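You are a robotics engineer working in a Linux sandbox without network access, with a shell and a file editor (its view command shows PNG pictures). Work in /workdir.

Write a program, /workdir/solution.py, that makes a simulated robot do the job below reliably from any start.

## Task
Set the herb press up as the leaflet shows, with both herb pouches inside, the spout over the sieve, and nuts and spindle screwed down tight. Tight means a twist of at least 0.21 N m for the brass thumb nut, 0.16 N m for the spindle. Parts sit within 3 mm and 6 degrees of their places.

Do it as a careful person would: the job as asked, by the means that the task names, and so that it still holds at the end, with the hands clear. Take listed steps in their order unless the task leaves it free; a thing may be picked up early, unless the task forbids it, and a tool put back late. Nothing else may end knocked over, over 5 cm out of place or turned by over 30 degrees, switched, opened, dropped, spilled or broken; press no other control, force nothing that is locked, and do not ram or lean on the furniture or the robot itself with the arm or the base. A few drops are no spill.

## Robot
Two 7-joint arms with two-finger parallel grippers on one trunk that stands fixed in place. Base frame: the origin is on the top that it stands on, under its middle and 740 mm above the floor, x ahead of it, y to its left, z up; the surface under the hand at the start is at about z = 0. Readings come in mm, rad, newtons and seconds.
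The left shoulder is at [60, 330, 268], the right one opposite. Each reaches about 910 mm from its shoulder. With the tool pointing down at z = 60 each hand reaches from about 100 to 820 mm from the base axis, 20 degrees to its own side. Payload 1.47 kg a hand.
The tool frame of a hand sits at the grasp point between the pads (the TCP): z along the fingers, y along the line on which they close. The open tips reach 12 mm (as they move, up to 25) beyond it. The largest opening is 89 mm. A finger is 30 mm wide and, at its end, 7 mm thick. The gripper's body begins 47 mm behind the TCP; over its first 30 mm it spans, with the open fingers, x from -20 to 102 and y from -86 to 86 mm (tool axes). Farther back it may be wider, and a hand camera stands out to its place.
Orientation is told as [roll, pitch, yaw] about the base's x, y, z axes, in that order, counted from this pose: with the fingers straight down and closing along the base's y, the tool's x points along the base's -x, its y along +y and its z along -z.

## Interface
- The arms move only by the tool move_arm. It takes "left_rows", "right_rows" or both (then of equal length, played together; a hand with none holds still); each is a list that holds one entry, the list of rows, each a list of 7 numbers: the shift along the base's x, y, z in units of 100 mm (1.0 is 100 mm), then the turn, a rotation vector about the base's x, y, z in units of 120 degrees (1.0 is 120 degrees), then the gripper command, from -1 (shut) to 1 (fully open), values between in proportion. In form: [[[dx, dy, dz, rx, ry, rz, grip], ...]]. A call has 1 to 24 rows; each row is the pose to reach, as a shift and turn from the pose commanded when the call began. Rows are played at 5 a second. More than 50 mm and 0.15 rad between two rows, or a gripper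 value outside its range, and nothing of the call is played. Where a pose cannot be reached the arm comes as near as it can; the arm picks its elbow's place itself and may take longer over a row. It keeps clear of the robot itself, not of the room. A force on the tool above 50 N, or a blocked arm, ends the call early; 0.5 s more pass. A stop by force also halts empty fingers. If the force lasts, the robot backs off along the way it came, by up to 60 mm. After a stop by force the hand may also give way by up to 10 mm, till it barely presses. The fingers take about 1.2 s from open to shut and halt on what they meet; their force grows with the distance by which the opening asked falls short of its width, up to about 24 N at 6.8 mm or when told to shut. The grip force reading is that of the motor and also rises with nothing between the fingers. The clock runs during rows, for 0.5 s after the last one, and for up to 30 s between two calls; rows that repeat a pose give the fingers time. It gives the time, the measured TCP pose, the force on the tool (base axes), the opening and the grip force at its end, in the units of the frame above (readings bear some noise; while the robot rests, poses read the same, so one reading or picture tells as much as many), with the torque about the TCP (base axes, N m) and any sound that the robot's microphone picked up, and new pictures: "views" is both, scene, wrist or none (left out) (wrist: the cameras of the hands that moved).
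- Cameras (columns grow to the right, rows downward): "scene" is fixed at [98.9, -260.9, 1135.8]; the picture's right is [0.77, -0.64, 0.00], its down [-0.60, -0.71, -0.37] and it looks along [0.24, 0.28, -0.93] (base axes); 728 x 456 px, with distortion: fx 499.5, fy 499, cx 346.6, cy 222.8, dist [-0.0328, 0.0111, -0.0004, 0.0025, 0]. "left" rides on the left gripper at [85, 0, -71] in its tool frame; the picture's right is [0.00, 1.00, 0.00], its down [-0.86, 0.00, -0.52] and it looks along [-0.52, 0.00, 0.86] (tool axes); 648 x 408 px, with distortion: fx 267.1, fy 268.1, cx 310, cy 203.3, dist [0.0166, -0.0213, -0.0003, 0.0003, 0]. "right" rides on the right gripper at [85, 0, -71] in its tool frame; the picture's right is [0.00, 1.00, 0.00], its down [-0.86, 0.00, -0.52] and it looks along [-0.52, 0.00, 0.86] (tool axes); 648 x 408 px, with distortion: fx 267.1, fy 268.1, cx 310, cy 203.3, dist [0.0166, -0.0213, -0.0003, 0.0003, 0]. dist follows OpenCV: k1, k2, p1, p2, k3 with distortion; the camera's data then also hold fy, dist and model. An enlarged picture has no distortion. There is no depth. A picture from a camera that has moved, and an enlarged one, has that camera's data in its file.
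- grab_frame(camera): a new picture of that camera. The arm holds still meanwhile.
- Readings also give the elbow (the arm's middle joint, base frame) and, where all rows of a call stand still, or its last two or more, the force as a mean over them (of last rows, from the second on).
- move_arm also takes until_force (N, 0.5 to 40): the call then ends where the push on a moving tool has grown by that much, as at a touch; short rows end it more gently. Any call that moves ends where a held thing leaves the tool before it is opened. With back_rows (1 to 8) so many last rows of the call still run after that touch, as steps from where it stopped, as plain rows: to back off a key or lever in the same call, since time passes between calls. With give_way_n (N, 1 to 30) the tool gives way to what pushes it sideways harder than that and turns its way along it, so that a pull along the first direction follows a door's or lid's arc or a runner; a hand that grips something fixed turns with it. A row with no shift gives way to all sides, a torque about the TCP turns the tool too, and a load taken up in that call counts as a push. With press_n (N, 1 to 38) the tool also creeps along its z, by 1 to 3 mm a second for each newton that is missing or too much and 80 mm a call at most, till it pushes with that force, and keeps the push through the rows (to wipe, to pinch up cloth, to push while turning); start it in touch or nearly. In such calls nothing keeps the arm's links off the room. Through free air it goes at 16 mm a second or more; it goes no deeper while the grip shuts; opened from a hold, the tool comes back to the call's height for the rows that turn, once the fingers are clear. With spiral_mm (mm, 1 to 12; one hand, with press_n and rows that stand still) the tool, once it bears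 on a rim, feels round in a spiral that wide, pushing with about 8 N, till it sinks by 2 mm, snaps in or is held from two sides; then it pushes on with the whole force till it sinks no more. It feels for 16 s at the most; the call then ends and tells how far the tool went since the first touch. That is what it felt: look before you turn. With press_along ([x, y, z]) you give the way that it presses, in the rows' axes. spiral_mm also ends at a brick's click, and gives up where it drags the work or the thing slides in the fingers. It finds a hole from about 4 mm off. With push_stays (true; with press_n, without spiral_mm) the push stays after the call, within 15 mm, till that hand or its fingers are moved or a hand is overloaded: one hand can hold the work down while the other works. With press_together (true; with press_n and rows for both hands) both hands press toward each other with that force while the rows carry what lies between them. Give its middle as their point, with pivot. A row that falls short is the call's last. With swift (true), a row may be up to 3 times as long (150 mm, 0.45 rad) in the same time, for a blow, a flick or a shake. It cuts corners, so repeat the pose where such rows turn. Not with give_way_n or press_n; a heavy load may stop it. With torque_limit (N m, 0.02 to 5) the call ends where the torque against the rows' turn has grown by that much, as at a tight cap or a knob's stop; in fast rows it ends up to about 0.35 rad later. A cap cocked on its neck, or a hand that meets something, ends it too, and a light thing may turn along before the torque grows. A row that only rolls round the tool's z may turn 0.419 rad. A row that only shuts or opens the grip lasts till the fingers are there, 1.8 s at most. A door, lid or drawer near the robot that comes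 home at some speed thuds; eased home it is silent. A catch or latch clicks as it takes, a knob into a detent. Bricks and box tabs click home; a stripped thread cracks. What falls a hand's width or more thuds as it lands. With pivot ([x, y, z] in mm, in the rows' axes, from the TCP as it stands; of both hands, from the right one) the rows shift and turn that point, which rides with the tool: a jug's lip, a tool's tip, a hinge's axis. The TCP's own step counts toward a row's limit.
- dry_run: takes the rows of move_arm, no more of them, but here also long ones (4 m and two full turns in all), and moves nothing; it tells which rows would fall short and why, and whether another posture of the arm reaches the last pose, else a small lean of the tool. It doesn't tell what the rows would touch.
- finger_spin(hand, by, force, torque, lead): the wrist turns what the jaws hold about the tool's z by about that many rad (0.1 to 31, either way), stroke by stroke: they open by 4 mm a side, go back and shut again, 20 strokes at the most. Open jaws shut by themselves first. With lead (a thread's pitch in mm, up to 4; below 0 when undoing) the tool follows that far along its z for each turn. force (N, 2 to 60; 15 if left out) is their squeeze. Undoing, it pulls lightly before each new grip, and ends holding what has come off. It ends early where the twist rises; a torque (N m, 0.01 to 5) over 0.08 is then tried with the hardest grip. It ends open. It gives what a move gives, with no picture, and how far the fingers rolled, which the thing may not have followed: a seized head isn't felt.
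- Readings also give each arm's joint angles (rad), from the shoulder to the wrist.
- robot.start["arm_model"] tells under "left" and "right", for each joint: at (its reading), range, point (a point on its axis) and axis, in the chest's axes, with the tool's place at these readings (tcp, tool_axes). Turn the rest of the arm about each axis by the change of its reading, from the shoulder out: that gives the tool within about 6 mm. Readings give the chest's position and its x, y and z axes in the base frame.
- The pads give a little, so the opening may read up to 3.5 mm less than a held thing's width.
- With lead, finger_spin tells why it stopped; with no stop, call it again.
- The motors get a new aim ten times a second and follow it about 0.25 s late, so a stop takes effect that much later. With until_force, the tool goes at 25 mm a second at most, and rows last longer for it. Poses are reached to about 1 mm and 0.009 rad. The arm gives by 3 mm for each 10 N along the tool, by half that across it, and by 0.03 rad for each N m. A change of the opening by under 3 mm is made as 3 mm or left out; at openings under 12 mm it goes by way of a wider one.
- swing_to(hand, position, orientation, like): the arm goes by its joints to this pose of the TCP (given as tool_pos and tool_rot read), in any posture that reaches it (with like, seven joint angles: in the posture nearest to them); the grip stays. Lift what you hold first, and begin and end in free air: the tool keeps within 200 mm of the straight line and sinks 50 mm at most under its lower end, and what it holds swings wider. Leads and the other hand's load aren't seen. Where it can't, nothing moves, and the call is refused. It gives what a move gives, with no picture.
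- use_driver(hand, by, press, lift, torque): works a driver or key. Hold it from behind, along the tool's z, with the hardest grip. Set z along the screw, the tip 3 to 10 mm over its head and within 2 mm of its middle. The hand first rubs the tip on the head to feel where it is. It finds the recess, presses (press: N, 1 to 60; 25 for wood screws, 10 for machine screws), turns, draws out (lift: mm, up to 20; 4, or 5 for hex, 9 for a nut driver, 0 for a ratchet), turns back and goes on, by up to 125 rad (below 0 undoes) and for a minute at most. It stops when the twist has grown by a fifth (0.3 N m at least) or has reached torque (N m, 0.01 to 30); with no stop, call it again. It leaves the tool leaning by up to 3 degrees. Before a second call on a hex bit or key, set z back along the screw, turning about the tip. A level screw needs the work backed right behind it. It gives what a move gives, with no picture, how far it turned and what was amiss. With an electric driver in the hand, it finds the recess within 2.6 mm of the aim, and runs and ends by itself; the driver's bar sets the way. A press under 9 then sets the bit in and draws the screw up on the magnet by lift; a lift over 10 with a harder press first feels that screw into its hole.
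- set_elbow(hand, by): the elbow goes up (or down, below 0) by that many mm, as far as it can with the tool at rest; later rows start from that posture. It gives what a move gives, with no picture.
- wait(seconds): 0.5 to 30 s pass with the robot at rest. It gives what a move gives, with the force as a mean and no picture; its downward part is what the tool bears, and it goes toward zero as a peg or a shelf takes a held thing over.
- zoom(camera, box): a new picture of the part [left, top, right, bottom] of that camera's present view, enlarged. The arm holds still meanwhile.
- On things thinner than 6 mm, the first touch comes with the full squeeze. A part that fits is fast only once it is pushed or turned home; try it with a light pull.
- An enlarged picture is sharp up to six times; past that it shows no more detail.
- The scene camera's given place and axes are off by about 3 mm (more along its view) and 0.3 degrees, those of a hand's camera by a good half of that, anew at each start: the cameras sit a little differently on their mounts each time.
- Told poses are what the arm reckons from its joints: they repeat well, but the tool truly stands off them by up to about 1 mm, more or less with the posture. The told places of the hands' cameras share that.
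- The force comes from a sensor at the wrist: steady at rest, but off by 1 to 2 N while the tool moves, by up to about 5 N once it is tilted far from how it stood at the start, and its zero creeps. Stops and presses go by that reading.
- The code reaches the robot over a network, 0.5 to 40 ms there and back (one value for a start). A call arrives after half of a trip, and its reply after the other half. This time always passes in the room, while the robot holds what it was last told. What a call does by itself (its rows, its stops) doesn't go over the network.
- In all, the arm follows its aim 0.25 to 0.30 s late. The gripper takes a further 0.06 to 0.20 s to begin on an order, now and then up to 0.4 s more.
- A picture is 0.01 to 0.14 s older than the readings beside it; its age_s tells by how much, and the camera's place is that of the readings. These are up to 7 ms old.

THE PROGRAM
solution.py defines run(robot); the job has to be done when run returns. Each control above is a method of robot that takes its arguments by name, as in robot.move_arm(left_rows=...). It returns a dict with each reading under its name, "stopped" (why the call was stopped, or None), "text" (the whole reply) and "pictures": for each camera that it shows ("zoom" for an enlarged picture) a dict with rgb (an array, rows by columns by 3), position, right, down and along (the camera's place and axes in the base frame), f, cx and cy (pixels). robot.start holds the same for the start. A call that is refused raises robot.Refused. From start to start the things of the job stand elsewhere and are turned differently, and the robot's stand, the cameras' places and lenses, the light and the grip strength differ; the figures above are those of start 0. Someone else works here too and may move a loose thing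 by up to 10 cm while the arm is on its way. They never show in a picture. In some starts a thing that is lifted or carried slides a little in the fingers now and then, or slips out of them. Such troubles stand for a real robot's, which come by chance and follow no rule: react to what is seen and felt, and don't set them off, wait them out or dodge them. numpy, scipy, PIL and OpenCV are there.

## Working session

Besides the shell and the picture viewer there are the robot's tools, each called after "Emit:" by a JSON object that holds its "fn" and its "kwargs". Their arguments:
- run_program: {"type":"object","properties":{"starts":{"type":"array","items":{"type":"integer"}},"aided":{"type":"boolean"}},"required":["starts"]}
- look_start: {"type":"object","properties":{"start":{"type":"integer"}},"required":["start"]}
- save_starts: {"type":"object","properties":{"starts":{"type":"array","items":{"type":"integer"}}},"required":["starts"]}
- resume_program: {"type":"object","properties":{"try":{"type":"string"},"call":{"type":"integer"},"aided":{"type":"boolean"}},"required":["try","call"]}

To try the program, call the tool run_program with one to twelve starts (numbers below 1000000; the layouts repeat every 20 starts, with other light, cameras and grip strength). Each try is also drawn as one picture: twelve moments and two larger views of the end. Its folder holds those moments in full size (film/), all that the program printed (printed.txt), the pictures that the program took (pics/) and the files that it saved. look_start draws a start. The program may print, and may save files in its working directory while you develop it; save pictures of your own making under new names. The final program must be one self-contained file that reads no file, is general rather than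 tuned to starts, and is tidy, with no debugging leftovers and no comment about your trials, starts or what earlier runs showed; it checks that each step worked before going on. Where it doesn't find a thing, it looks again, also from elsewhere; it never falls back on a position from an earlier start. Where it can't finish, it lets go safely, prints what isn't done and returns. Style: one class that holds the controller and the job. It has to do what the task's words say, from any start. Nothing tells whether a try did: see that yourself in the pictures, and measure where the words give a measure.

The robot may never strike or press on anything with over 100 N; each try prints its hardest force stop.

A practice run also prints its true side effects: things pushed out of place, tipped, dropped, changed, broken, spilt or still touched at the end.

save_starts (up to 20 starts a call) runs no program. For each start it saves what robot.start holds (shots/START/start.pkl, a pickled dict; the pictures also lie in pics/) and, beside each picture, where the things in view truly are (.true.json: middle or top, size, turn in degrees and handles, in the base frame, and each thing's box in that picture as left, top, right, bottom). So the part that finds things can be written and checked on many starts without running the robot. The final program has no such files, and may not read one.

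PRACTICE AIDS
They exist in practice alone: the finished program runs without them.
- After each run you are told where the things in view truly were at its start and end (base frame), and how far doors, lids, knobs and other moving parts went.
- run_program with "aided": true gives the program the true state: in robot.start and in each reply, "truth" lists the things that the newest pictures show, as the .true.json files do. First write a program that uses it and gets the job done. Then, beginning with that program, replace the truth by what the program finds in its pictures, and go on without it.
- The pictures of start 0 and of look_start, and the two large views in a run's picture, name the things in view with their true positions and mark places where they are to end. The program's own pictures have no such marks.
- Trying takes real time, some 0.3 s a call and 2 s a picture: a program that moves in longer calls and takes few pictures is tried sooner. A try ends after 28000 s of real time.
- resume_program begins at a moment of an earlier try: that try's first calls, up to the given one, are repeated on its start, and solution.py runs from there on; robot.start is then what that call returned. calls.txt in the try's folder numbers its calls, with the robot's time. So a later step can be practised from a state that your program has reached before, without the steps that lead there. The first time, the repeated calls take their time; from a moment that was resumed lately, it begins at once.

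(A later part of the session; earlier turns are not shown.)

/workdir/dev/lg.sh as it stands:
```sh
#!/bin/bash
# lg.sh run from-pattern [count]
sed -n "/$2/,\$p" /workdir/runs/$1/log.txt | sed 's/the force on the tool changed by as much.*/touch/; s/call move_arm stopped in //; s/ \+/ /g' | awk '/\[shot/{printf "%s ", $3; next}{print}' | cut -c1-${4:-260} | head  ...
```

Emit:
{"fn": "run_program", "kwargs": {"starts": [4,6,12,14], "aided": true}}

```text
start 4: the program ran to its end; ended at 938 s after 501 calls; force stops 0; side effects: none; picture: runs/012_start4/film.png
truly, at the start (base frame, mm): white beaker middle [513.0, 263.0, 18.0], turned -100.0 degrees; red sieve middle [425.0, 308.0, 11.0], turned -168.0 degrees; drip pan middle [378.0, 213.0, 12.0], turned -88.0 degrees; drain disc middle [506.0, 160.0, 5.0], turned -51.0 degrees; perforated sleeve middle [648.0, 80.0, 31.0], turned -28.0 degrees; herb pouch middle [176.0, -2.0, 10.0], turned -17.0 degrees; herb pouch middle [179.0, 209.0, 10.0], turned 81.0 degrees; white plunger middle [410.0, -277.0, 18.0], turned 74.0 degrees; green crossbar middle [332.0, -394.0, 8.0], turned -158.0 degrees; brass thumb nut middle [486.0, -245.0, 38.0], turned 90.0 degrees; brass thumb nut middle [486.0, -295.0, 38.0], turned 90.0 degrees; spindle middle [143.0, -238.0, 23.0], turned 94.0 degrees; press frame middle [369.0, -60.0, 95.0], turned -90.0 degrees; press leaflet middle [633.0, -316.0, 133.0], turned -88.0 degrees
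truly, at the end (base frame, mm): white beaker middle [317.0, -60.0, 33.0], turned 120.0 degrees; red sieve middle [318.0, -61.0, 52.0], turned 132.0 degrees; drip pan middle [380.0, -62.0, 78.0], turned -86.0 degrees; drain disc middle [395.0, -61.0, 74.0], turned -50.0 degrees; perforated sleeve middle [396.0, -61.0, 101.0], turned 52.0 degrees; herb pouch middle [395.0, -64.0, 109.0], turned -52.0 degrees; herb pouch middle [397.0, -64.0, 89.0], turned 125.0 degrees; white plunger middle [396.0, -62.0, 137.0], turned 92.0 degrees; green crossbar middle [395.0, -61.0, 173.0], turned -90.0 degrees; brass thumb nut middle [396.0, 8.0, 189.0], turned 175.0 degrees; brass thumb nut middle [396.0, -128.0, 189.0], turned -38.0 degrees; spindle middle [395.0, -61.0, 200.0], turned 0.0 degrees; press frame middle [368.0, -60.0, 95.0], turned -90.0 degrees; press leaflet middle [633.0, -316.0, 133.0], turned -88.0 degrees
pouch 1: it is no longer where it was
The herb press is set up and screwed down tight.
real 3256

start 6: the program ran to its end; ended at 966 s after 514 calls; force stops 0; side effects: none; picture: runs/012_start6/film.png
truly, at the start (base frame, mm): white beaker middle [346.0, 281.0, 18.0], turned -79.0 degrees; red sieve middle [208.0, 30.0, 11.0], turned -28.0 degrees; drip pan middle [335.0, 126.0, 12.0], turned 101.0 degrees; drain disc middle [114.0, 172.0, 5.0], turned 49.0 degrees; perforated sleeve middle [346.0, -221.0, 31.0], turned 95.0 degrees; herb pouch middle [422.0, 289.0, 10.0], turned -87.0 degrees; herb pouch middle [510.0, 159.0, 10.0], turned 177.0 degrees; white plunger middle [192.0, -119.0, 18.0], turned 156.0 degrees; green crossbar middle [304.0, -319.0, 8.0], turned -172.0 degrees; brass thumb nut middle [486.0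, -245.0, 38.0], turned 90.0 degrees; brass thumb nut middle [485.0, -295.0, 38.0], turned 97.0 degrees; spindle middle [503.0, -8.0, 23.0], turned 162.0 degrees; press frame middle [369.0, -60.0, 95.0], turned -90.0 degrees; press leaflet middle [637.0, -353.0, 133.0], turned -91.0 degrees
truly, at the end (base frame, mm): white beaker middle [318.0, -60.0, 33.0], turned -99.0 degrees; red sieve middle [318.0, -60.0, 52.0], turned 13.0 degrees; drip pan middle [380.0, -61.0, 78.0], turned -87.0 degrees; perforated sleeve middle [395.0, -60.0, 101.0], turned 96.0 degrees; herb pouch middle [394.0, -62.0, 89.0], turned -161.0 degrees; herb pouch middle [392.0, -61.0, 109.0], turned 142.0 degrees; white plunger middle [394.0, -60.0, 137.0], turned 116.0 degrees; green crossbar middle [396.0, -60.0, 173.0], turned 90.0 degrees; brass thumb nut middle [396.0, -128.0, 189.0], turned 94.0 degrees; brass thumb nut middle [396.0, 8.0, 189.0], turned -164.0 degrees; spindle middle [396.0, -60.0, 200.0], turned -60.0 degrees; press frame middle [368.0, -60.0, 95.0], turned -90.0 degrees; press leaflet middle [637.0, -353.0, 133.0], turned -91.0 degrees
The herb press is set up and screwed down tight.
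real 3360

start 12: the program ran to its end; ended at 863 s after 468 calls; force stops 0; side effects: none; picture: runs/012_start12/film.png
truly, at the start (base frame, mm): white beaker middle [674.0, 48.0, 18.0], turned 86.0 degrees; red sieve middle [272.0, 204.0, 11.0], turned -32.0 degrees; drip pan middle [395.0, 99.0, 12.0], turned -83.0 degrees; drain disc middle [123.0, 148.0, 5.0], turned 127.0 degrees; perforated sleeve middle [524.0, 27.0, 31.0], turned 142.0 degrees; herb pouch middle [353.0, 275.0, 10.0], turned -149.0 degrees; herb pouch middle [612.0, 245.0, 10.0], turned 29.0 degrees; white plunger middle [284.0, -223.0, 18.0], turned -113.0 degrees; green crossbar middle [350.0, -317.0, 8.0], turned 17.0 degrees; brass thumb nut middle [486.0, -245.0, 38.0], turned 90.0 degrees; brass thumb nut middle [486.0, -295.0, 38.0], turned 90.0 degrees; spindle middle [486.0, -350.0, 48.0], turned 90.0 degrees; press frame middle [369.0, -60.0, 95.0], turned -90.0 degrees; press leaflet middle [648.0, -320.0, 133.0], turned -91.0 degrees
truly, at the end (base frame, mm): white beaker middle [317.0, -61.0, 33.0], turned 46.0 degrees; red sieve middle [317.0, -61.0, 52.0], turned 28.0 degrees; drip pan middle [380.0, -60.0, 78.0], turned -88.0 degrees; perforated sleeve middle [396.0, -61.0, 101.0], turned 102.0 degrees; herb pouch middle [397.0, -62.0, 89.0], turned 172.0 degrees; herb pouch middle [395.0, -63.0, 109.0], turned 51.0 degrees; white plunger middle [397.0, -62.0, 137.0], turned -93.0 degrees; green crossbar middle [397.0, -61.0, 173.0], turned 90.0 degrees; brass thumb nut middle [396.0, -128.0, 189.0], turned 142.0 degrees; brass thumb nut middle [396.0, 8.0, 189.0], turned 85.0 degrees; spindle middle [397.0, -61.0, 200.0], turned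 -120.0 degrees; stepped side middle [421.0, -689.0, 76.0], turned 0.0 degrees; press leaflet middle [648.0, -320.0, 133.0], turned -91.0 degrees; blue header sign middle [491.0, -685.0, 47.0], turned -90.0 degrees; stepped side middle [351.0, -689.0, 76.0], turned 0.0 degrees; yellow price strip middle [291.0, -685.0, 22.0], turned -90.0 degrees
The herb press is set up and screwed down tight.
real 3036

start 14: the program ran to its end; ended at 471 s after 338 calls; force stops 0; side effects: none; picture: runs/012_start14/film.png
truly, at the start (base frame, mm): white beaker middle [255.0, 230.0, 18.0], turned -109.0 degrees; red sieve middle [164.0, -18.0, 11.0], turned 168.0 degrees; drip pan middle [362.0, 171.0, 12.0], turned -10.0 degrees; drain disc middle [486.0, 253.0, 5.0], turned 63.0 degrees; perforated sleeve middle [583.0, -34.0, 31.0], turned -24.0 degrees; herb pouch middle [563.0, 127.0, 10.0], turned -142.0 degrees; herb pouch middle [515.0, 342.0, 10.0], turned -99.0 degrees; white plunger middle [285.0, -255.0, 18.0], turned -1.0 degrees; green crossbar middle [400.0, -320.0, 8.0], turned 100.0 degrees; brass thumb nut middle [486.0, -245.0, 38.0], turned 90.0 degrees; brass thumb nut middle [486.0, -295.0, 38.0], turned 90.0 degrees; spindle middle [483.0, -500.0, 23.0], turned -105.0 degrees; press frame middle [369.0, -60.0, 95.0], turned -90.0 degrees
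truly, at the end (base frame, mm): white beaker middle [317.0, -59.0, 33.0], turned 29.0 degrees; red sieve middle [317.0, -58.0, 52.0], turned 122.0 degrees; drip pan middle [381.0, -59.0, 78.0], turned -90.0 degrees; drain disc middle [397.0, -59.0, 75.0], turned 23.0 degrees; perforated sleeve middle [396.0, -60.0, 101.0], turned -4.0 degrees; herb pouch middle [398.0, -59.0, 89.0], turned -180.0 degrees; herb pouch middle [396.0, -59.0, 109.0], turned -135.0 degrees; white plunger middle [153.0, -395.0, 18.0], turned 92.0 degrees; green crossbar middle [400.0, -320.0, 8.0], turned 100.0 degrees; brass thumb nut middle [486.0, -245.0, 38.0], turned 90.0 degrees; brass thumb nut middle [486.0, -295.0, 38.0], turned 90.0 degrees; spindle middle [483.0, -500.0, 23.0], turned -105.0 degrees; press frame middle [369.0, -60.0, 95.0], turned -90.0 degrees; press leaflet middle [643.0, -325.0, 133.0], turned -89.0 degrees
plunger: the left arm was stopped on its way
plunger: it was not found
plunger: it was not found
plunger: it was not found
plunger: it was not found
plunger: it was not found
Not done: plunger, crossbar, nut 1, nut 2, spindle (it was not found)
real 1187
```

```bash
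cd /workdir; dev/lg.sh 012_start4 "STEP beaker" 260 230
```

```text
34 STEP beaker
34 take beaker left 38 13 frame [ 0.15 0.11 0. 2.24 0. 0.79 -0.55] [ 1.02 0.19 0. 2.27 0. 0.68 -2.12]
14 63 seen [513.54 262.35 -0.75] [ 0.92 -1.06 -0.73] 0.0 0.9
15 68 seen [513.27 262.14 -1.19] [-0.27 -0.21 -0.44] 0.001 0.82
70 grip 44.0 28.0 [-0.1 0.2 0.3] [-0.23 -0.05 0.31]
71 lifted 44.0 27.1 [0.1 0. 0. ]
16 80 load [-0.62 -0.2 -0.97] [ 0.15 -0.04 -0. ] 0.87
80 frame [ 0.89 -0.29 0.24] 0.71
82 row 10 (left hand): touch
85 down [ 0.38 -0.14 -0.07] [ 0.2 -0.1 0.5] 44.0
87 let go 54.8 [0. 0.2 0. ]
17 87 frame [ 0.46 -0.55 0.27] 0.76
87 seated beaker [-0.04 -0.3 -0.06] [-0.14 -0.05 -0. ] 0.88
87 STEP sieve
89 take sieve left 37 18 frame [ 0.06 -0.16 0. 2.58 0. 0.72 -2.03] [ 0.57 0.16 0.45 2.24 -0.1 0.76 -2.05]
18 98 seen [425.07 307.03 -0.42] [ 0.11 0.56 -0.42] 0.0 0.87
19 103 seen [425.01 306.69 -0.69] [-0.06 -0.33 -0.27] 0.001 0.82
104 grip 46.9 27.1 [ 0. -0.2 0.1] [-0.16 0.07 0.04]
106 lifted 46.9 27.7 [-0.1 0.1 -0.2]
20 110 load [-0.77 -0.2 -0.48] [ 0.14 0.01 -0. ] 0.8
110 frame [-0.18 0.04 0.16] 0.79
113 row 15 (left hand): touch
116 down [ 0.35 -0.43 -0.37] [-0.1 0. 0.6] 46.9
119 let go 57.6 [ 0.1 0.4 -0.2]
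21 119 frame [0.11 0.25 0.03] 0.78
119 seated sieve [ 0.18 -1. 0. ] [-0.1 0.04 -0. ] 0.85
119 STEP pan
119 take pan left 34 6 frame [ 0.3 -0.06 0. 2.47 0. 0.73 -1.28] [ 0.8 0.36 0. 1.87 0. 0.91 -0.77]
22 125 seen [394.14 212.25 -0.79] [-0.3 0.21 -0.76] 0.001 0.65
23 130 seen [393.69 212.42 -0.99] [-0.45 0.17 -0.2 ] 0.002 0.72
132 grip 5.9 27.6 [-0.1 0.1 0.1] [-0.22 -0.18 0.25]
134 lifted 5.9 27.8 [ 0. 0.3 -1.3]
24 140 load [ 0.68 -1.8 -0.3 ] [ 0.21 -0.05 -0.22] 0.62
140 frame [-0.87 -0.02 -0.04] 0.76
142 row 10 (left hand): touch
145 down [ 0.4 -0.77 -0.13] [0. 0. 0.2] 5.9
148 let go 16.7 [-0.1 0.1 -0.3]
25 148 frame [ 0.21 0.02 -0.21] 0.78
148 seated pan [ 0.16 1.46 -0.52] [ 0.17 0.17 -0.28] 0.64
148 STEP disc
148 take disc left 51 12 frame [ 0.37 0.19 0. 2.18 0. 0.77 -0.68] [ 0.86 0.27 0. 2.01 0. 0.86 -0.18]
26 154 seen [506.49 158.72 -0.51] [ 1.16 -1.21 -0.4 ] 0.0 0.82
27 159 seen [506.15 158.77 -0.78] [-0.34 0.05 -0.27] 0.001 0.84
160 grip 48.4 27.8 [0.1 0.1 0.2] [ 0.41 -0.02 0.54]
162 lifted 48.4 27.7 [ 0. 0.1 -0.3]
28 167 load [-0.9 -0.2 -0.26] [ 0.05 -0.16 -0. ] 0.84
167 frame [-0.44 -0.32 0.08] 0.81
170 row 8 (left hand): touch
172 down [0.15 0.24 2.7 ] [-0.2 0.4 -0.3] 48.4
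174 row 7 (left hand): touch
176 down [0.85 0.14 3.2 ] [-0.3 0.3 -0.1] 48.4
178 row 7 (left hand): touch
180 down [-0.45 0.44 2.5 ] [ 0.6 0.4 -0.2] 48.4
182 row 7 (left hand): touch
184 down [ 0.15 -1.76 4.3 ] [0.1 0.2 0.6] 48.4
188 down [-0.95 1.14 -0.5 ] [ 0.2 0.1 -0.1] 48.4
191 let go 53.2 [-0.1 0.2 0. ]
29 191 frame [ 0.45 0.07 -0. ] 0.79
191 seated disc [-1.21 -1.53 0.05] [ 0.12 -0.07 0. ] 0.84
191 STEP sleeve
191 take sleeve left 37 19 frame [ 0.4 0.67 0. 1.36 0. 1.12 -2.04] [ 0.86 0.22 0. 1.96 0. 0.96 -0.18]
30 196 seen [647.74 78.29 -0.02] [-1.43 -1.1 -0.08] 0.001 0.74
31 201 seen [647.76 78.53 -0.43] [ 0.02 0.24 -0.4 ] 0.002 0.8
202 grip 58.1 27.1 [0.2 0.2 0.2] [ 0.02 -0.13 0.49]
204 lifted 58.1 26.9 [ 0.1 0.1 -1. ]
32 209 load [-0.39 -0.37 -0.34] [0.05 0.01 0. ] 0.78
209 frame [-0.26 0.33 -0.41] 0.76
212 row 9 (left hand): touch
214 down [ 0.44 -0.35 4.83] [0. 0.1 0.6] 58.1
216 row 14 (left hand): touch
220 down [ 1.04 -0.15 0.33] [0.1 0.3 0.5] 58.1
222 let go 69.3 [0. 0.3 0. ]
33 222 frame [ 0.16 -0.02 -0.32] 0.81
222 seated sleeve [ 0.1 -1.98 -0.21] [-0.02 -0.17 -0. ] 0.84
222 STEP pouch 1
222 take pouch 1 left 29 36 None [ 0.76 -0.41 0. 2.78 0.03 1.28 0.05] [ 0.57 0.24 0. 2.06 -0.11 1.33 -0.17]
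34 231 seen [179.5 207.79 0.03] [0.37 0.41 0.03] 0.0 0.71
35 236 seen [169.91 216.82 0.47] [-9.6 9.03 0.45] 0.0 0.15
236 ERROR pouch 1 it is no longer where it was
36 244 found pouch 1 [ 87.38 195.74 0.12] 0.83
244 take pouch 1 left 26 36 None [ 0.8 -0.63 0.45 2.88 0.29 1.37 -0.08] [ 0.59 -0.13 0. 2.53 0.29 1.18 0.42]
37 254 seen [ 88.6 193.95 0.01] [ 1.23 -1.78 -0.12] 0.0 0.67
38 259 seen [ 88.07 194.74 -0.03] [-0.53 0.79 -0.04] 0.0 0.57
261 grip 45.5 11.7 [-0.1 0.1 0.1] [-0.4 0.03 0.17]
263 lifted 45.5 11.3 [-0.2 0.1 -0.4]
39 264 alternative 0.5 0.6 [-6.83 1.53 -2.91]
264 load [-0.03 1.24 -0.18] [ 0.47 -0.51 -0.26] 0.5
267 row 23 (left hand): touch
272 down [-0.44 -0.09 1.52] [ 0. 0. -0.2] 45.1
275 let go 56.1 [-0.3 0.1 -0.1]
275 take pouch 1 right 58 30 frame [1.18 0.24 0. 2.1 0. 0.8 2.22] [ 0.68 -0.08 0. 2.25 0. 0.97 2.07]
40 283 seen [248.31 128.71 1.42] [-1.14 -0.71 -0.11] 0.004 0.72
41 288 seen [248.2 128.6 0.8] [-0.11 -0.11 -0.62] 0.004 0.57
290 grip 45.5 10.0 [-0.1 -0.8 2.4] [-0.01 -0.06 1.02]
292 lifted 45.5 10.7 [ 0. 0.1 -0.5]
42 297 alternative 0.45 0.61 [-0.85 3.1 -2.89]
297 load [-5.11 -0.91 2.78] [ 0.62 -4.02 0.01] 0.61
297 frame [-0.27 0.98 -0.11] 0.8
302 down [ 0.35 0.15 -0.14] [ 0.3 0.1 -0.2] 45.5
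305 let go 56.3 [ 0.2 0. -0.3]
43 305 frame [-0.21 0.03 -0.17] 0.83
305 seated pouch 1 29 29
305 STEP pouch 2
305 take pouch 2 right 37 30 frame [ 1.23 -0.21 0. 2.64 0. 0.71 1.93] [ 0.68 -0.08 0. 2.25 0. 0.97 2.07]
44 309 seen [176.98 -3.05 0.62] [ 0.39 -0.55 0.6 ] 0.0 0.7
45 314 seen [177.18 -2.86 0.45] [ 0.2 0.18 -0.18] 0.0 0.65
317 grip 44.9 10.9 [0. 0.1 0.3] [-0.18 0.15 0.41]
318 lifted 44.9 10.3 [ 0.1 -0.1 -0.5]
46 322 alternative 0.43 0.64 [ 0.24 2.85 -2.49]
322 load [-4.31 -0.76 2.37] [ 0.07 -0.75 0. ] 0.64
322 frame [-0.26 -0.17 0.06] 0.78
327 down [0.29 0.43 0.15] [ 0.2 0.1 -0.3] 44.9
330 let go 56.3 [ 0.4 0.3 -0.2]
47 330 frame [ 0.18 0. -0. ] 0.84
330 seated pouch 2 46 46
330 STEP plunger
330 take plunger right 21 35 frame [ 0.15 -0.23 0. 2.61 0. 0.76 1.89] [ 0.68 -0.1 0. 2.23 0. 1.01 2.07]
48 336 seen [ 409.49 -277.17 0.17] [0.05 0.42 0.14] 0.0 0.81
49 341 seen [ 409.47 -277.05 0.24] [-0.02 0.11 0.07] 0.0 0.73
342 grip 22.0 27.8 [ 0.3 0.3 -0.1] [-0.39 0.16 0.66]
344 lifted 22.0 28.3 [ 0.5 0.2 -0.6]
50 348 load [-0.81 -0.91 -0.05] [ 0. -0.04 0. ] 0.74
348 frame [-0.06 0.03 -0.12] 0.79
351 row 18 (right hand): touch
355 down [0.67 0.17 0.52] [0.2 0.1 0.8] 21.6
358 let go 32.3 [ 0.1 0.1 -0.4]
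51 358 frame [-0. -0.05 -0.19] 0.85
358 seated plunger [ 0.51 -2.79 0.06] [-0.29 0.29 0. ] 0.73
52 359 frame [ 0.34 0.34 -0.04] 0.87
359 seated plunger [ 0.39 -2.78 0.06] [-0.26 0.35 0. ] 0.76
53 361 frame [-0.16 -0.8 0.09] 0.8
361 seated plunger [ 0.36 -2.68 0.06] [-0.22 0.21 0. ] 0.81
361 STEP crossbar
361 take crossbar right 49 48 frame [-0.23 -0.47 0. 2.86 0. 0.75 2.52] [ 0.62 -0.02 0. 2.02 0. 1.14 2.19]
54 366 seen [ 332.61 -393.6 -0.15] [ 0.08 -0.26 -0.07] 0.0 0.88
55 371 seen [ 332.5 -393.5 -0.27] [-0.11 0.1 -0.12] 0.001 0.85
372 grip 27.9 28.2 [ 0.1 0.6 -0.1] [-0.12 -0.11 0.58]
374 lifted 27.9 28.2 [ 0.1 0. -1.9]
56 378 load [-0.22 -0.94 -0.57] [0.06 0.14 0.05] 0.83
378 frame [0.17 0.11 0.27] 0.76
381 row 24 (right hand): touch
387 down [-0.6 0.57 -0.48] [ 0.4 0.9 -1.9] 27.9
389 let go 38.7 [ 0. 0.4 -0.4]
57 389 frame [-0.3 -0.17 0.14] 0.75
389 seated crossbar [-0.49 -0.98 -0.08] [-0.76 -0. 0.01] 0.82
389 STEP nut 1
389 take nut 1 right 22 17 frame [0.08 0.04 0. 2.37 0. 0.73 1.48] [ 0.54 -0.27 0. 2.28 0. 1.13 -2.6 ]
58 394 seen [ 485.8 -294.56 29.67] [-0.02 0.47 -0.31] 0.0 0.69
59 398 seen [ 485.92 -294.12 29.2 ] [ 0.12 0.44 -0.47] 0.0 0.77
400 grip 29.7 28.2 [0.2 0.2 0. ] [-0.1 0.36 0.03]
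401 lifted 29.7 27.6 [ 0.2 0.3 -0.6]
60 408 load [-1.42 -0.87 0.12] [-0.07 0.54 -0. ] 0.83
408 frame [0.45 0.14 0.18] 0.76
411 row 7 (right hand): touch
413 down [-0.51 -0.01 0.01] [0.4 0.1 0. ] 29.7
419 turned [ 394.68 -127.05 186.9 ] 0.033 [-5.2 0.3 3.2] [-0.1, 0.02, 0.02]
424 turned [ 395.95 -128.31 186.39] 2.627 [-2.5 0.4 5.1] [-0.02, 0.08, 0.03]
424 row 5 (right hand): touch
426 pulled True [ 395.89 -128.34 186.39] [-0.1 0.6 -0.2]
428 let go 40.5 [ 0.2 0.2 -0.1]
61 428 frame [-0.48 0.01 0.23] 0.78
428 seated nut 1 [-0.27 -0.63 7.05] [-0.11 0.21 -0. ] 0.6
62 430 frame [0.48 0.57 0.19] 0.77
430 seated nut 1 [ 0.14 -0.1 5.74] [-0.13 0.24 -0. ] 0.65
440 shut 29.7 [ 0. -0.1 -0.1] [-0.08, 0.0, 0.01]
445 stroke 5.39 19.4 [ 396.1 -127.2 215.4] 2.655 [-1.2 3.4 -0.4] [-0.06, 0.01, 0.02]
453 shut 29.7 [-0.2 -2.2 0.2] [-0.11, 0.05, -0.02]
457 stroke 5.24 14.2 [ 396.2 -127.1 214.1] 2.662 [-0.9 2.7 -0.2] [-0.04, 0.05, 0.03]
465 shut 29.7 [ 0. -0.9 0. ] [-0.1, 0.03, 0.0]
470 stroke 5.24 8.9 [ 395.9 -127.2 213. ] 2.681 [-2.9 0.9 0.2] [-0.09, 0.04, 0.02]
478 shut 29.7 [-0.2 -0.9 0.1] [-0.08, 0.02, 0.0]
483 stroke 5.23 3.7 [ 395.9 -127.2 211.6] 2.667 [-3.5 1.1 0.2] [0.01, -0.01, 0.03]
490 shut 29.7 [-0.4 -1.6 0.2] [-0.13, 0.02, 0.0]
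494 stroke 3.71 0.0 [ 394.8 -127.5 211.4] 1.194 [-2. 1. -0.1] [0.02, 0.14, -0.02]
496 call finger_spin the twist at the wrist rose to the torque asked for
544 spun [ 395.9 -127.3 209.4] [0.004, 0.006, -2.543] 44.4 ['fingers rolled: 7.889', 'strokes: 6', 'stopped: the twist at the wrist rose to the torque asked for']
549 probe [(29.3, 0.2), 0.03, 0.46] [0.4 0.4 0. ]
63 551 frame [-0.69 -0.2 -0.01] 0.78
551 seated nut 1 [ 0.27 0.24 -0.29] [ 0.18 -0.08 0. ] 0.72
551 STEP nut 2
551 take nut 2 right 24 17 frame [ 0.2 0.06 0. 2.34 0. 0.74 -1.2 ] [ 0.79 0.01 0. 1.98 0. 1.15 -2.35]
64 556 seen [ 485.72 -244.88 29.87] [-0.05 0.21 -0.12] 0.0 0.74
65 560 seen [ 485.29 -245.35 29.49] [-0.43 -0.47 -0.38] 0.0 0.81
561 grip 29.7 28.1 [ 0.4 0.2 -0.2] [-0.42 0.18 0.13]
563 lifted 29.7 27.8 [ 0.2 0.4 -0.8]
66 567 load [-0.55 -0.81 0.2 ] [-0.06 0.29 -0. ] 0.83
567 frame [ 0.69 -0.43 0.16] 0.79
570 row 7 (right hand): touch
572 down [ 0.67 -0.28 -0.16] [ 0.1 -0.4 -0.1] 29.7
577 turned [393.92 8.35 187.31] 0.222 [-3.9 -1.1 4.1] [-0.06, 0.08, 0.04]
582 turned [396.26 8.67 186.5 ] 2.784 [0.7 0.2 2.5] [-0.07, 0.08, 0.04]
582 row 4 (right hand): touch
584 pulled True [396.36 8.67 186.5 ] [0.5 0.2 0.2]
586 let go 40.5 [-0.1 0.2 -0.3]
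67 586 frame [-0.27 0.2 0.25] 0.63
586 seated nut 2 [0.14 0.06 5.58] [-0.18 -0.07 0. ] 0.74
68 594 frame [ 0.8 -1.01 0.03] 0.78
594 seated nut 2 [-0.17 0.11 5.64] [-0.04 -0.22 0. ] 0.75
603 shut 29.7 [-0.6 0. 0.5] [-0.01, -0.01, -0.02]
608 stroke 5.32 19.0 [396.4 7.3 214.7] 2.801 [0.7 2.9 0.4] [-0.01, -0.03, 0.01]
615 shut 29.7 [-1.5 0. 0.6] [0.01, 0.03, -0.02]
620 stroke 5.24 13.8 [396.5 7.2 213.7] 2.801 [0.4 2.5 0.3] [0.05, -0.03, 0.02]
628 shut 29.7 [-0.4 -0.1 0.3] [0.02, 0.0, -0.02]
632 stroke 5.24 8.5 [396.4 7.4 212.5] 2.801 [0.8 2. 0.2] [0.22, -0.15, 0.0]
640 shut 29.7 [-2. -0.2 0.4] [0.01, 0.02, -0.03]
645 stroke 5.23 3.3 [395.9 7.5 211.4] 2.798 [-2.7 3.7 1.2] [-0.03, -0.04, 0.02]
653 shut 29.3 [0.6 0.1 0.1] [-0.02, -0.05, -0.02]
656 stroke 3.31 0.0 [396.1 8.6 210.8] 0.867 [-2.1 3.2 1.3] [0.01, -0.04, 0.02]
658 call finger_spin the twist at the wrist rose to the torque asked for
705 spun [396. 7.6 207.8] [0.003, 0.004, 2.288] 44.0 ['fingers rolled: 8.465', 'strokes: 6', 'stopped: the twist at the wrist rose to the torque asked for']
711 probe [(28.8, 0.12), 0.03, 0.15, 0.37] [-0.2 0.1 0.3]
69 713 frame [ 0.16 0.06 -0.24] 0.81
713 seated nut 2 [-0. -0.08 -0.33] [-0.21 -0.12 -0. ] 0.72
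713 STEP spindle
713 take spindle right 30 36 block [-0.03 -0.55 0.45 2.84 0.36 1.35 0.06] [ 0.24 -0.16 0. 2.72 -1.74 0.76 2.44]
70 721 seen [ 100.3 -240.71 17.31] [-0.17 0.5 -1.3 ] 1.508 0.66
71 726 seen [ 98.31 -244.36 19.79] [-1.99 -3.65 2.48] 1.539 0.76
729 grip 52.4 27.7 [-0.4 0. -0.3] [-1.58 0.21 -0.13]
731 lifted 52.4 27.6 [-0.2 0.1 -1.6]
72 738 load [-1.47 -0.85 -1.42] [ 25.02 -0.88 -15.59] 0.73
738 block [-0.8 2. 0.02] 0.89
741 row 7 (right hand): touch
743 down [ 0.42 -0.69 22.85] [ 0.8 -0.5 0. ] 51.7
745 row 6 (right hand): touch
747 down [ 1.12 0.21 25.45] [0.3 0.1 1. ] 51.7
749 row 5 (right hand): touch
750 down [-0.88 0.31 25.45] [0.3 0.2 1.1] 51.7
752 row 9 (right hand): touch
755 down [ 0.42 -1.09 20.05] [ 0.5 0.4 -0.4] 51.7
757 row 5 (right hand): touch
758 down [-0.68 1.11 25.35] [0.5 0.4 0.8] 51.7
760 row 24 (right hand): touch
766 down [-0.18 -0.79 -0.45] [0.4 0.3 1.2] 51.7
768 let go 65.6 [0.6 0.4 0.5]
768 take spindle right 50 67 frame [-0.04 -0.08 0. 2.3 0. 0.92 2.23] [ 0.67 -0.16 0. 2.01 0. 1.3 -2.47]
73 777 block [ 0.87 -2.02 -0.05] 0.79
777 seen [ 485.6 -350.23 3.75] [ 0.38 -1.38 0.15] 0.015 0.75
74 782 block [-0.31 0.39 -0.21] 0.78
782 seen [ 485.63 -349.94 3.76] [0.03 0.28 0.01] 0.02 0.75
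784 grip 45.1 27.0 [-0.1 0.3 0. ] [ 0.15 -0.26 0.07]
786 lifted 45.1 27.2 [-0.2 0.4 -0.9]
75 795 load [-1.16 0.96 0.06] [-1.42 -0.39 -0.12] 0.68
795 frame [-1.19 1.08 0.16] 0.7
798 row 12 (right hand): touch
801 down [ 1.1 -0.29 -1.76] [-0.3 0. -0.2] 45.1
806 turned [392.8 -60.94 173.9 ] 0.117 [-8.6 -2. 3.8] [0.01, -0.13, 0.04]
811 turned [395.82 -59.45 172.2 ] 2.733 [0.3 4.5 2.2] [-0.09, 0.09, 0.04]
811 row 4 (right hand): touch
812 pulled True [395.72 -59.45 172.2 ] [ 1.6 2.9 -0.9]
815 let go 59.2 [-0.1 0.2 -0.2]
76 815 frame [-0.02 0.34 0.06] 0.74
815 seated spindle [ 0.65 -0.51 15.08] [-0.18 -0.51 -0.62] 0.81
77 820 frame [-0.04 -0.24 0.16] 0.74
820 seated spindle [ 0.52 -0.42 15.17] [-0.16 -0.38 -0.22] 0.8
832 shut 45.1 [-0.2 0. 0.3] [-0.01, -0.05, 0.0]
837 stroke 5.23 13.9 [395.3 -59.5 262.5] 2.759 [-0.6 3. 0. ] [-0.07, -0.01, 0.03]
845 shut 44.9 [-0.3 -0.1 0. ] [-0.01, -0.05, 0.0]
850 stroke 5.24 8.6 [395.6 -59.1 258.8] 2.765 [0.6 3. 0. ] [0.03, 0.22, 0.04]
858 shut 45.1 [-0.4 0.2 0.4] [-0.04, -0.05, 0.0]
862 stroke 5.24 3.4 [395.4 -59.5 255.9] 2.759 [-1.1 2.6 1.9] [-0.05, -0.01, 0.03]
```

View /workdir/runs/012_start4/film.png

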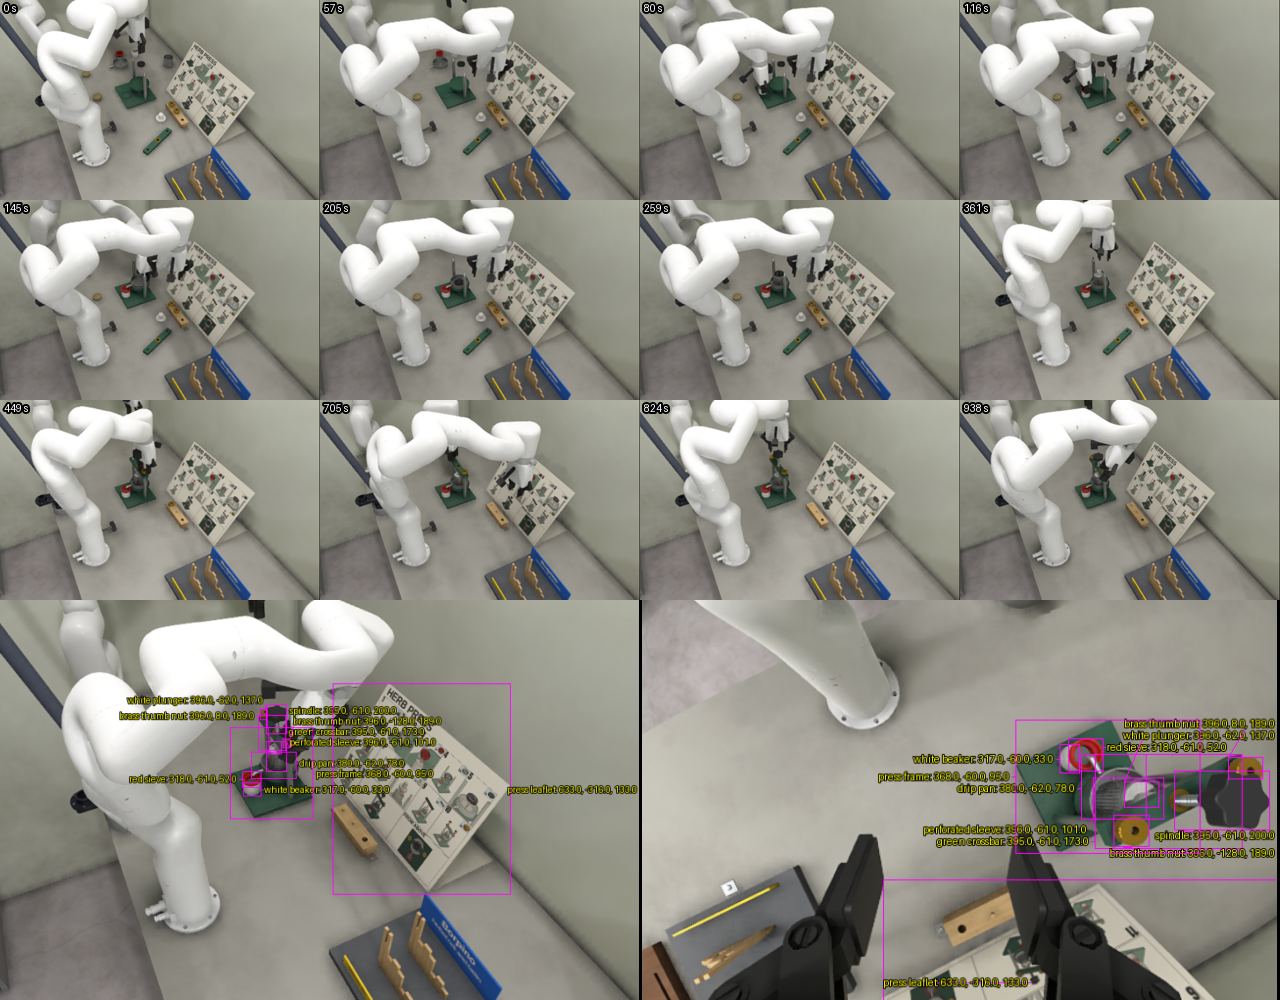

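```bash
cd /workdir && for s in 4 6 12; do echo == $s; grep -E "probe|spun|ERROR" runs/012_start$s/log.txt | cut -c1-250; tail -3 runs/012_start$s/log.txt | cut -c1-200; done; echo; dev/lg.sh 012_start14 "STEP plunger" 60 230
```

```text
== 4
236 ERROR pouch 1 it is no longer where it was
544    spun [ 395.9 -127.3  209.4] [0.004, 0.006, -2.543] 44.4 ['fingers rolled: 7.889', 'strokes: 6', 'stopped: the twist at the wrist rose to the torque asked for']
549    probe [(29.3, 0.2), 0.03, 0.46] [0.4 0.4 0. ]
705    spun [396.    7.6 207.8] [0.003, 0.004, 2.288] 44.0 ['fingers rolled: 8.465', 'strokes: 6', 'stopped: the twist at the wrist rose to the torque asked for']
711    probe [(28.8, 0.12), 0.03, 0.15, 0.37] [-0.2  0.1  0.3]
915    spun [394.8 -60.9 248.6] [0.005, -0.001, -3.054] 67.1 ['fingers rolled: 6.667', 'strokes: 5', 'stopped: the twist at the wrist rose to the torque asked for']
927    probe [(45.5, -0.07), 0.1, 0.28, 0.29, 0.3, 0.3, 0.28, 0.29, 0.35] [ 0.1 -0.1  0. ]
930    seated spindle [-1.49 -0.42 -1.58] [-0.06  0.23 -0.14] 0.84
937   [shot 79 ]
937   [shot 80 ]
== 6
588    spun [ 396.3 -127.7  209.2] [0.002, 0.007, -2.829] 44.4 ['fingers rolled: 8.517', 'strokes: 5', 'stopped: the twist at the wrist rose to the torque asked for']
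596    probe [(29.3, 0.05), 0.3, 0.26, 0.24, 0.09, 0.33] [-0.2  0.6  0.9]
752    spun [395.3   7.9 207.5] [0.002, -0.005, -3.129] 44.4 ['fingers rolled: 9.721', 'strokes: 6', 'stopped: the twist at the wrist rose to the torque asked for']
757    probe [(28.7, -0.1), 0.16, 0.35] [ 0.1 -0.6 -0.2]
944    spun [395.7 -60.6 248.5] [0.002, 0.0, -3.07] 67.3 ['fingers rolled: 6.877', 'strokes: 5', 'stopped: the twist at the wrist rose to the torque asked for']
956    probe [(45.2, -0.02), 0.19, 0.28, 0.28, 0.26, 0.28, 0.29, 0.28, 0.45] [ 1.1 -0.6  0.5]
958    seated spindle [-0.81 -0.21 -1.48] [-0.06  0.26 -0.59] 0.83
966   [shot 98 ]
966   [shot 99 ]
== 12
516    spun [ 395.8 -128.3  208. ] [0.0, -0.002, 2.238] 45.2 ['fingers rolled: 8.011', 'strokes: 6', 'stopped: the twist at the wrist rose to the torque asked for']
524    probe [(28.9, 0.01), 0.09, 0.19, 0.13, 0.23, 0.34] [-0.1 -0.8 -0.3]
688    spun [395.9   7.9 211.2] [0.005, 0.001, -3.004] 45.6 ['fingers rolled: 3.438', 'strokes: 4', 'stopped: the twist at the wrist rose to the torque asked for']
695    probe [(29.2, 0.25), 0.31, 0.09, 0.2, 0.36] [-0.1 -0.4  0.1]
844    spun [396.6 -60.9 248.5] [0.002, -0.007, 1.126] 67.1 ['fingers rolled: 6.981', 'strokes: 5', 'stopped: the twist at the wrist rose to the torque asked for']
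856    probe [(45.2, 0.02), 0.21, 0.3, 0.29, 0.31, 0.31, 0.3, 0.31, 0.27] [-0.2 -0.5  0.5]
859    seated spindle [ 0.56 -1.09 -0.45] [-0.13 -0.19 -0.33] 0.79
863   [shot 71 ]
863   [shot 72 ]

277 STEP plunger
277 take plunger left 27 35 frame [ 1.2 0.63 0. 1.46 -0. 1.05 2.6 ] [ 0.86 0.18 0. 1.91 -0. 1.06 2.26]
42 285 seen [ 286.33 -255.98 -0.12] [ 0.41 -0.5 -0.14] 0.0 0.84
43 290 seen [ 286.57 -255.99 -0.22] [ 0.24 -0.01 -0.1 ] 0.0 0.77
291 grip 21.6 28.2 [0.2 0.3 0.4] [-0.23 0.29 0.45]
293 lifted 21.6 28.0 [ 0.4 0.3 -0.1]
294 call swing_to stopped (left hand): the held thing left the tool; the commanded pose is now the measured one
296 ERROR plunger the left arm was stopped on its way
300 let go 10.8 [0.2 0.5 0.2]
44 45 46 47 48 49 50 51 52 314 found crossbar [ 400.68 -319.77 -0.08] 0.9
314 found nut 1 [ 486.44 -294.76 29.98] 0.84
314 found nut 2 [ 486.06 -245.14 29.99] 0.84
314 found spindle [ 526.93 -509.29 22.7 ] 0.72
53 54 55 56 57 58 59 60 338 found crossbar [ 400.1 -319.64 -0.07] 0.9
338 found nut 1 [ 485.25 -244.99 29.99] 0.81
338 found nut 2 [ 485.41 -294.9 29.98] 0.8
338 found spindle [ 526.82 -510.53 19.58] 0.78
338 ERROR plunger it was not found
61 62 63 64 65 66 67 68 354 found crossbar [ 400.43 -319.81 -0.08] 0.89
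354 found nut 1 [ 486.38 -295.31 29.99] 0.84
354 found nut 2 [ 485.85 -245.4 29.98] 0.83
354 found spindle [ 526.4 -510.66 21.46] 0.8
69 70 71 72 73 74 75 76 370 found nut 1 [ 486.65 -295.5 29.99] 0.87
370 found crossbar [ 400.4 -319.95 -0.06] 0.86
370 found nut 2 [ 487.09 -246.04 30. ] 0.86
370 found spindle [ 526.17 -512.61 22.17] 0.79
370 ERROR plunger it was not found
77 78 79 80 81 82 83 84 384 found crossbar [ 400.6 -319.63 -0.07] 0.88
384 found nut 1 [ 486.32 -294.97 29.97] 0.84
384 found nut 2 [ 486.08 -245.05 29.98] 0.82
384 found spindle [ 526.76 -510.39 21.67] 0.76
85 86 87 88 89 90 91 92 399 found crossbar [ 400.55 -319.61 -0.1 ] 0.92
399 found nut 1 [ 485.86 -244.45 29.99] 0.83
399 found nut 2 [ 485.96 -294.31 29.99] 0.82
399 ERROR plunger it was not found
93 94 95 96 97 98 99 100 414 found crossbar [ 400.62 -319.81 -0.08] 0.87
414 found nut 1 [ 486.33 -245.21 29.98] 0.84
414 found nut 2 [ 486.73 -295.06 29.98] 0.84
414 found spindle [ 526.74 -511.44 20.53] 0.8
101 102 103 104 105 106 107 108 428 found crossbar [ 400.77 -319.76 -0.08] 0.91
428 found spindle [ 526.84 -510.8 22.08] 0.85
428 found nut 1 [ 486.09 -244.56 29.98] 0.84
428 found nut 2 [ 486.48 -294.8 29.96] 0.83
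428 ERROR plunger it was not found
109 110 111 112 113 114 115 116 444 found crossbar [ 400.76 -319.61 -0.07] 0.9
444 found nut 1 [ 486.52 -294.94 29.98] 0.85
444 found nut 2 [ 486.24 -245.08 29.98] 0.83
444 found spindle [ 526.74 -510.75 23.33] 0.72
117 118 119 120 121 122 123 124 460 found crossbar [ 400.86 -320.17 -0.06] 0.92
460 found nut 1 [ 487.59 -294.32 29.96] 0.82
460 found nut 2 [ 487.62 -244.45 29.97] 0.82
460 found spindle [ 527.19 -511.14 23.03] 0.72
460 ERROR plunger it was not found
125 126 
```

View /workdir/runs/012_start14/film.png

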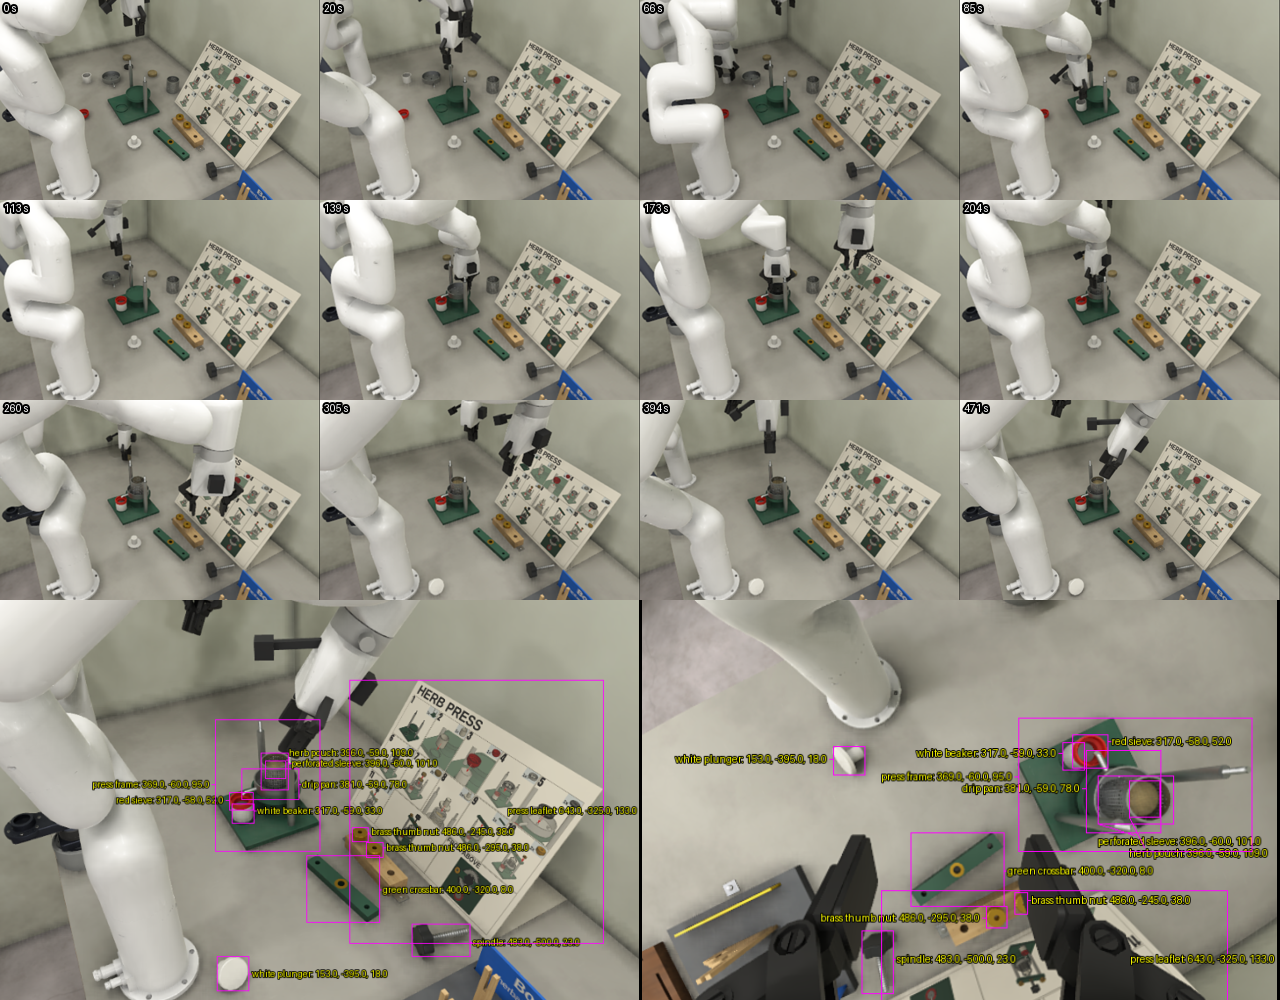

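```bash
cd /workdir && ls runs/012_start14 runs/012_start14/film | head -40; grep -n "" runs/012_start14/calls.txt | awk 'NR>=170 && NR<=196' | cut -c1-260
```

```text
runs/012_start14:
calls.txt
film
film.png
kept.pkl
log.txt
pics
printed.txt
solution.py
state_beaker.pkl
state_disc.pkl
state_pan.pkl
state_plunger.pkl
state_pouch 1.pkl
state_pouch 2.pkl
state_sieve.pkl
state_sleeve.pkl

runs/012_start14/film:
00_0s.png
01_20s.png
02_66s.png
03_85s.png
04_113s.png
05_139s.png
06_173s.png
07_204s.png
08_260s.png
09_305s.png
10_394s.png
11_471s.png
170:170 250.1 s swing_to
171:171 251.5 s swing_to
172:172 253.5 s swing_to
173:173 254.6 s move_arm
174:174 254.6 s zoom
175:175 255.6 s move_arm
176:176 259.5 s move_arm
177:177 259.5 s zoom
178:178 261.1 s move_arm
179:179 262.7 s move_arm
180:180 263.9 s swing_to
181:181 265.9 s swing_to
182:182 267.3 s swing_to
183:183 268.9 s swing_to
184:184 268.9 s zoom
185:185 270.2 s move_arm
186:186 271.7 s move_arm
187:187 274.3 s move_arm
188:188 275.4 s move_arm
189:189 276.8 s move_arm
190:190 276.8 s zoom
191:191 278.6 s swing_to
192:192 280.0 s swing_to
193:193 280.9 s swing_to
194:194 282.3 s swing_to
195:195 283.4 s swing_to
196:196 284.7 s move_arm
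```

```bash
cd /workdir && cat dev/st.py dev/t_nudge.py dev/show.py dev/ed.py; ls runs; grep -l "pickle.load" runs/*/solution.py | head
```

```text
import sys,pickle,time; sys.path.insert(0,'/workdir'); sys.path.insert(0,'/workdir/dev')
from solution import *
class R:
    class Refused(Exception): pass
def load(run,tag):
    S=pickle.load(open(f'/workdir/runs/{run}/state_{tag}.pkl','rb'))
    self=HerbPress.__new__(HerbPress); vars(self).update(S); self.robot=R(); self.trace=lambda *a:print(*a); self.keep=lambda *a:None
    return self
def run(robot):
    self=HerbPress(robot)
    cx,cy=[t for t in robot.start['truth'] if t['name']=='press frame'][0]['centre'][:2]
    F=pose(np.eye(3),[cx+27.5,cy,0])
    self.solids['frame']=placed(F,SHAPES['frame'].solids)
    h='right'
    o=self.rate(h,[[pose(yawed(a)@DOWNWARD,[cx+27.5,cy,235])] for a in (-.3,0,.3)],89)[0]
    self.travel(h,o.joints[0]); self.call('wait',seconds=0.5)
    data=[]; cmd=np.zeros(3); t0=self.tool(h)[:3,3]
    def snap(tag):
        p=self.call('zoom',camera=h,box=[190,60,430,212])['pictures']['zoom']
        data.append(dict(pic=p,tool=self.tool(h),cmd=cmd.copy()))
        print(tag,'cmd',cmd,'read',self.tool(h)[:3,3]-t0,'cam',np.array(p['position'])-data[0]['pic']['position'],self.reading[h+'_tool_rot'],self.force(h))
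    snap('0')
    for d in [(.3,0,0)]*5+[(-.3,0,0)]*3+[(0,.3,0)]*5+[(0,-.3,0)]*3:
        self.nudge(h,d,settle=1); cmd+=d; snap('n')
    for d in [(0,0,20),(0,0,-20),(.3,0,0),(0,0,20),(0,0,-20),(0,.3,0),(0,0,20),(0,0,-20)]:
        self.nudge(h,d,settle=1,**(dict(until_force=4) if d[2]<0 else {})); cmd+=d
        if d[2]<0: snap('z')
    print(self.reading['text'])
    dump('data',data)
# usage: show.py run shots [cols] [scale] [raw]
exec(open('/workdir/dev/vz.py').read())
K=pickle.load(open(f'/workdir/runs/{sys.argv[1]}/kept.pkl','rb'))
ims=[]
for i in map(int,sys.argv[2].split(',')):
    d=K[i]; s=shot_of(d,d['mount'])
    items=[] if 'raw' in sys.argv else d['items']
    sol=lambda but:[x for n,P in list(d['places'].items())+list(d['items']) if n!=but and n not in('leaflet',) for x in placed(P,SHAPES[kind_of(n)].solids)]
    im=draw(s,[(SHAPES[kind_of(n)],P,sol(n)) for n,P in items],2); cv2.putText(im,str(i),(5,30),0,1,(0,255,255),2); ims.append(im)
sheet(ims,int(sys.argv[3]) if len(sys.argv)>3 else 2,w=int(sys.argv[4]) if len(sys.argv)>4 else 900)
def edit(p,*pairs):
    p='/workdir/'+p; s=open(p).read()
    for a,b in pairs:
        if isinstance(a,tuple):
            i=s.index(a[0]); j=s.index(a[1],i) if a[1] else len(s); s=s[:i]+b+s[j:]
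        else:
            assert s.count(a)==1,(p,a,s.count(a)); s=s.replace(a,b)
    open(p,'w').write(s)
002_start5
003_start5
004_start19
005_start1
006_start0
006_start11
006_start12
006_start16
006_start3
006_start8
007_start0
007_start1
007_start11
007_start12
007_start16
007_start17
007_start2
007_start3
007_start4
007_start6
007_start8
007_start9
008_start0
009_start0
009_start1
009_start12
009_start6
010_start12
010_start14
010_start4
010_start6
011_start12
011_start14
011_start4
011_start6
012_start12
012_start14
012_start4
012_start6
```

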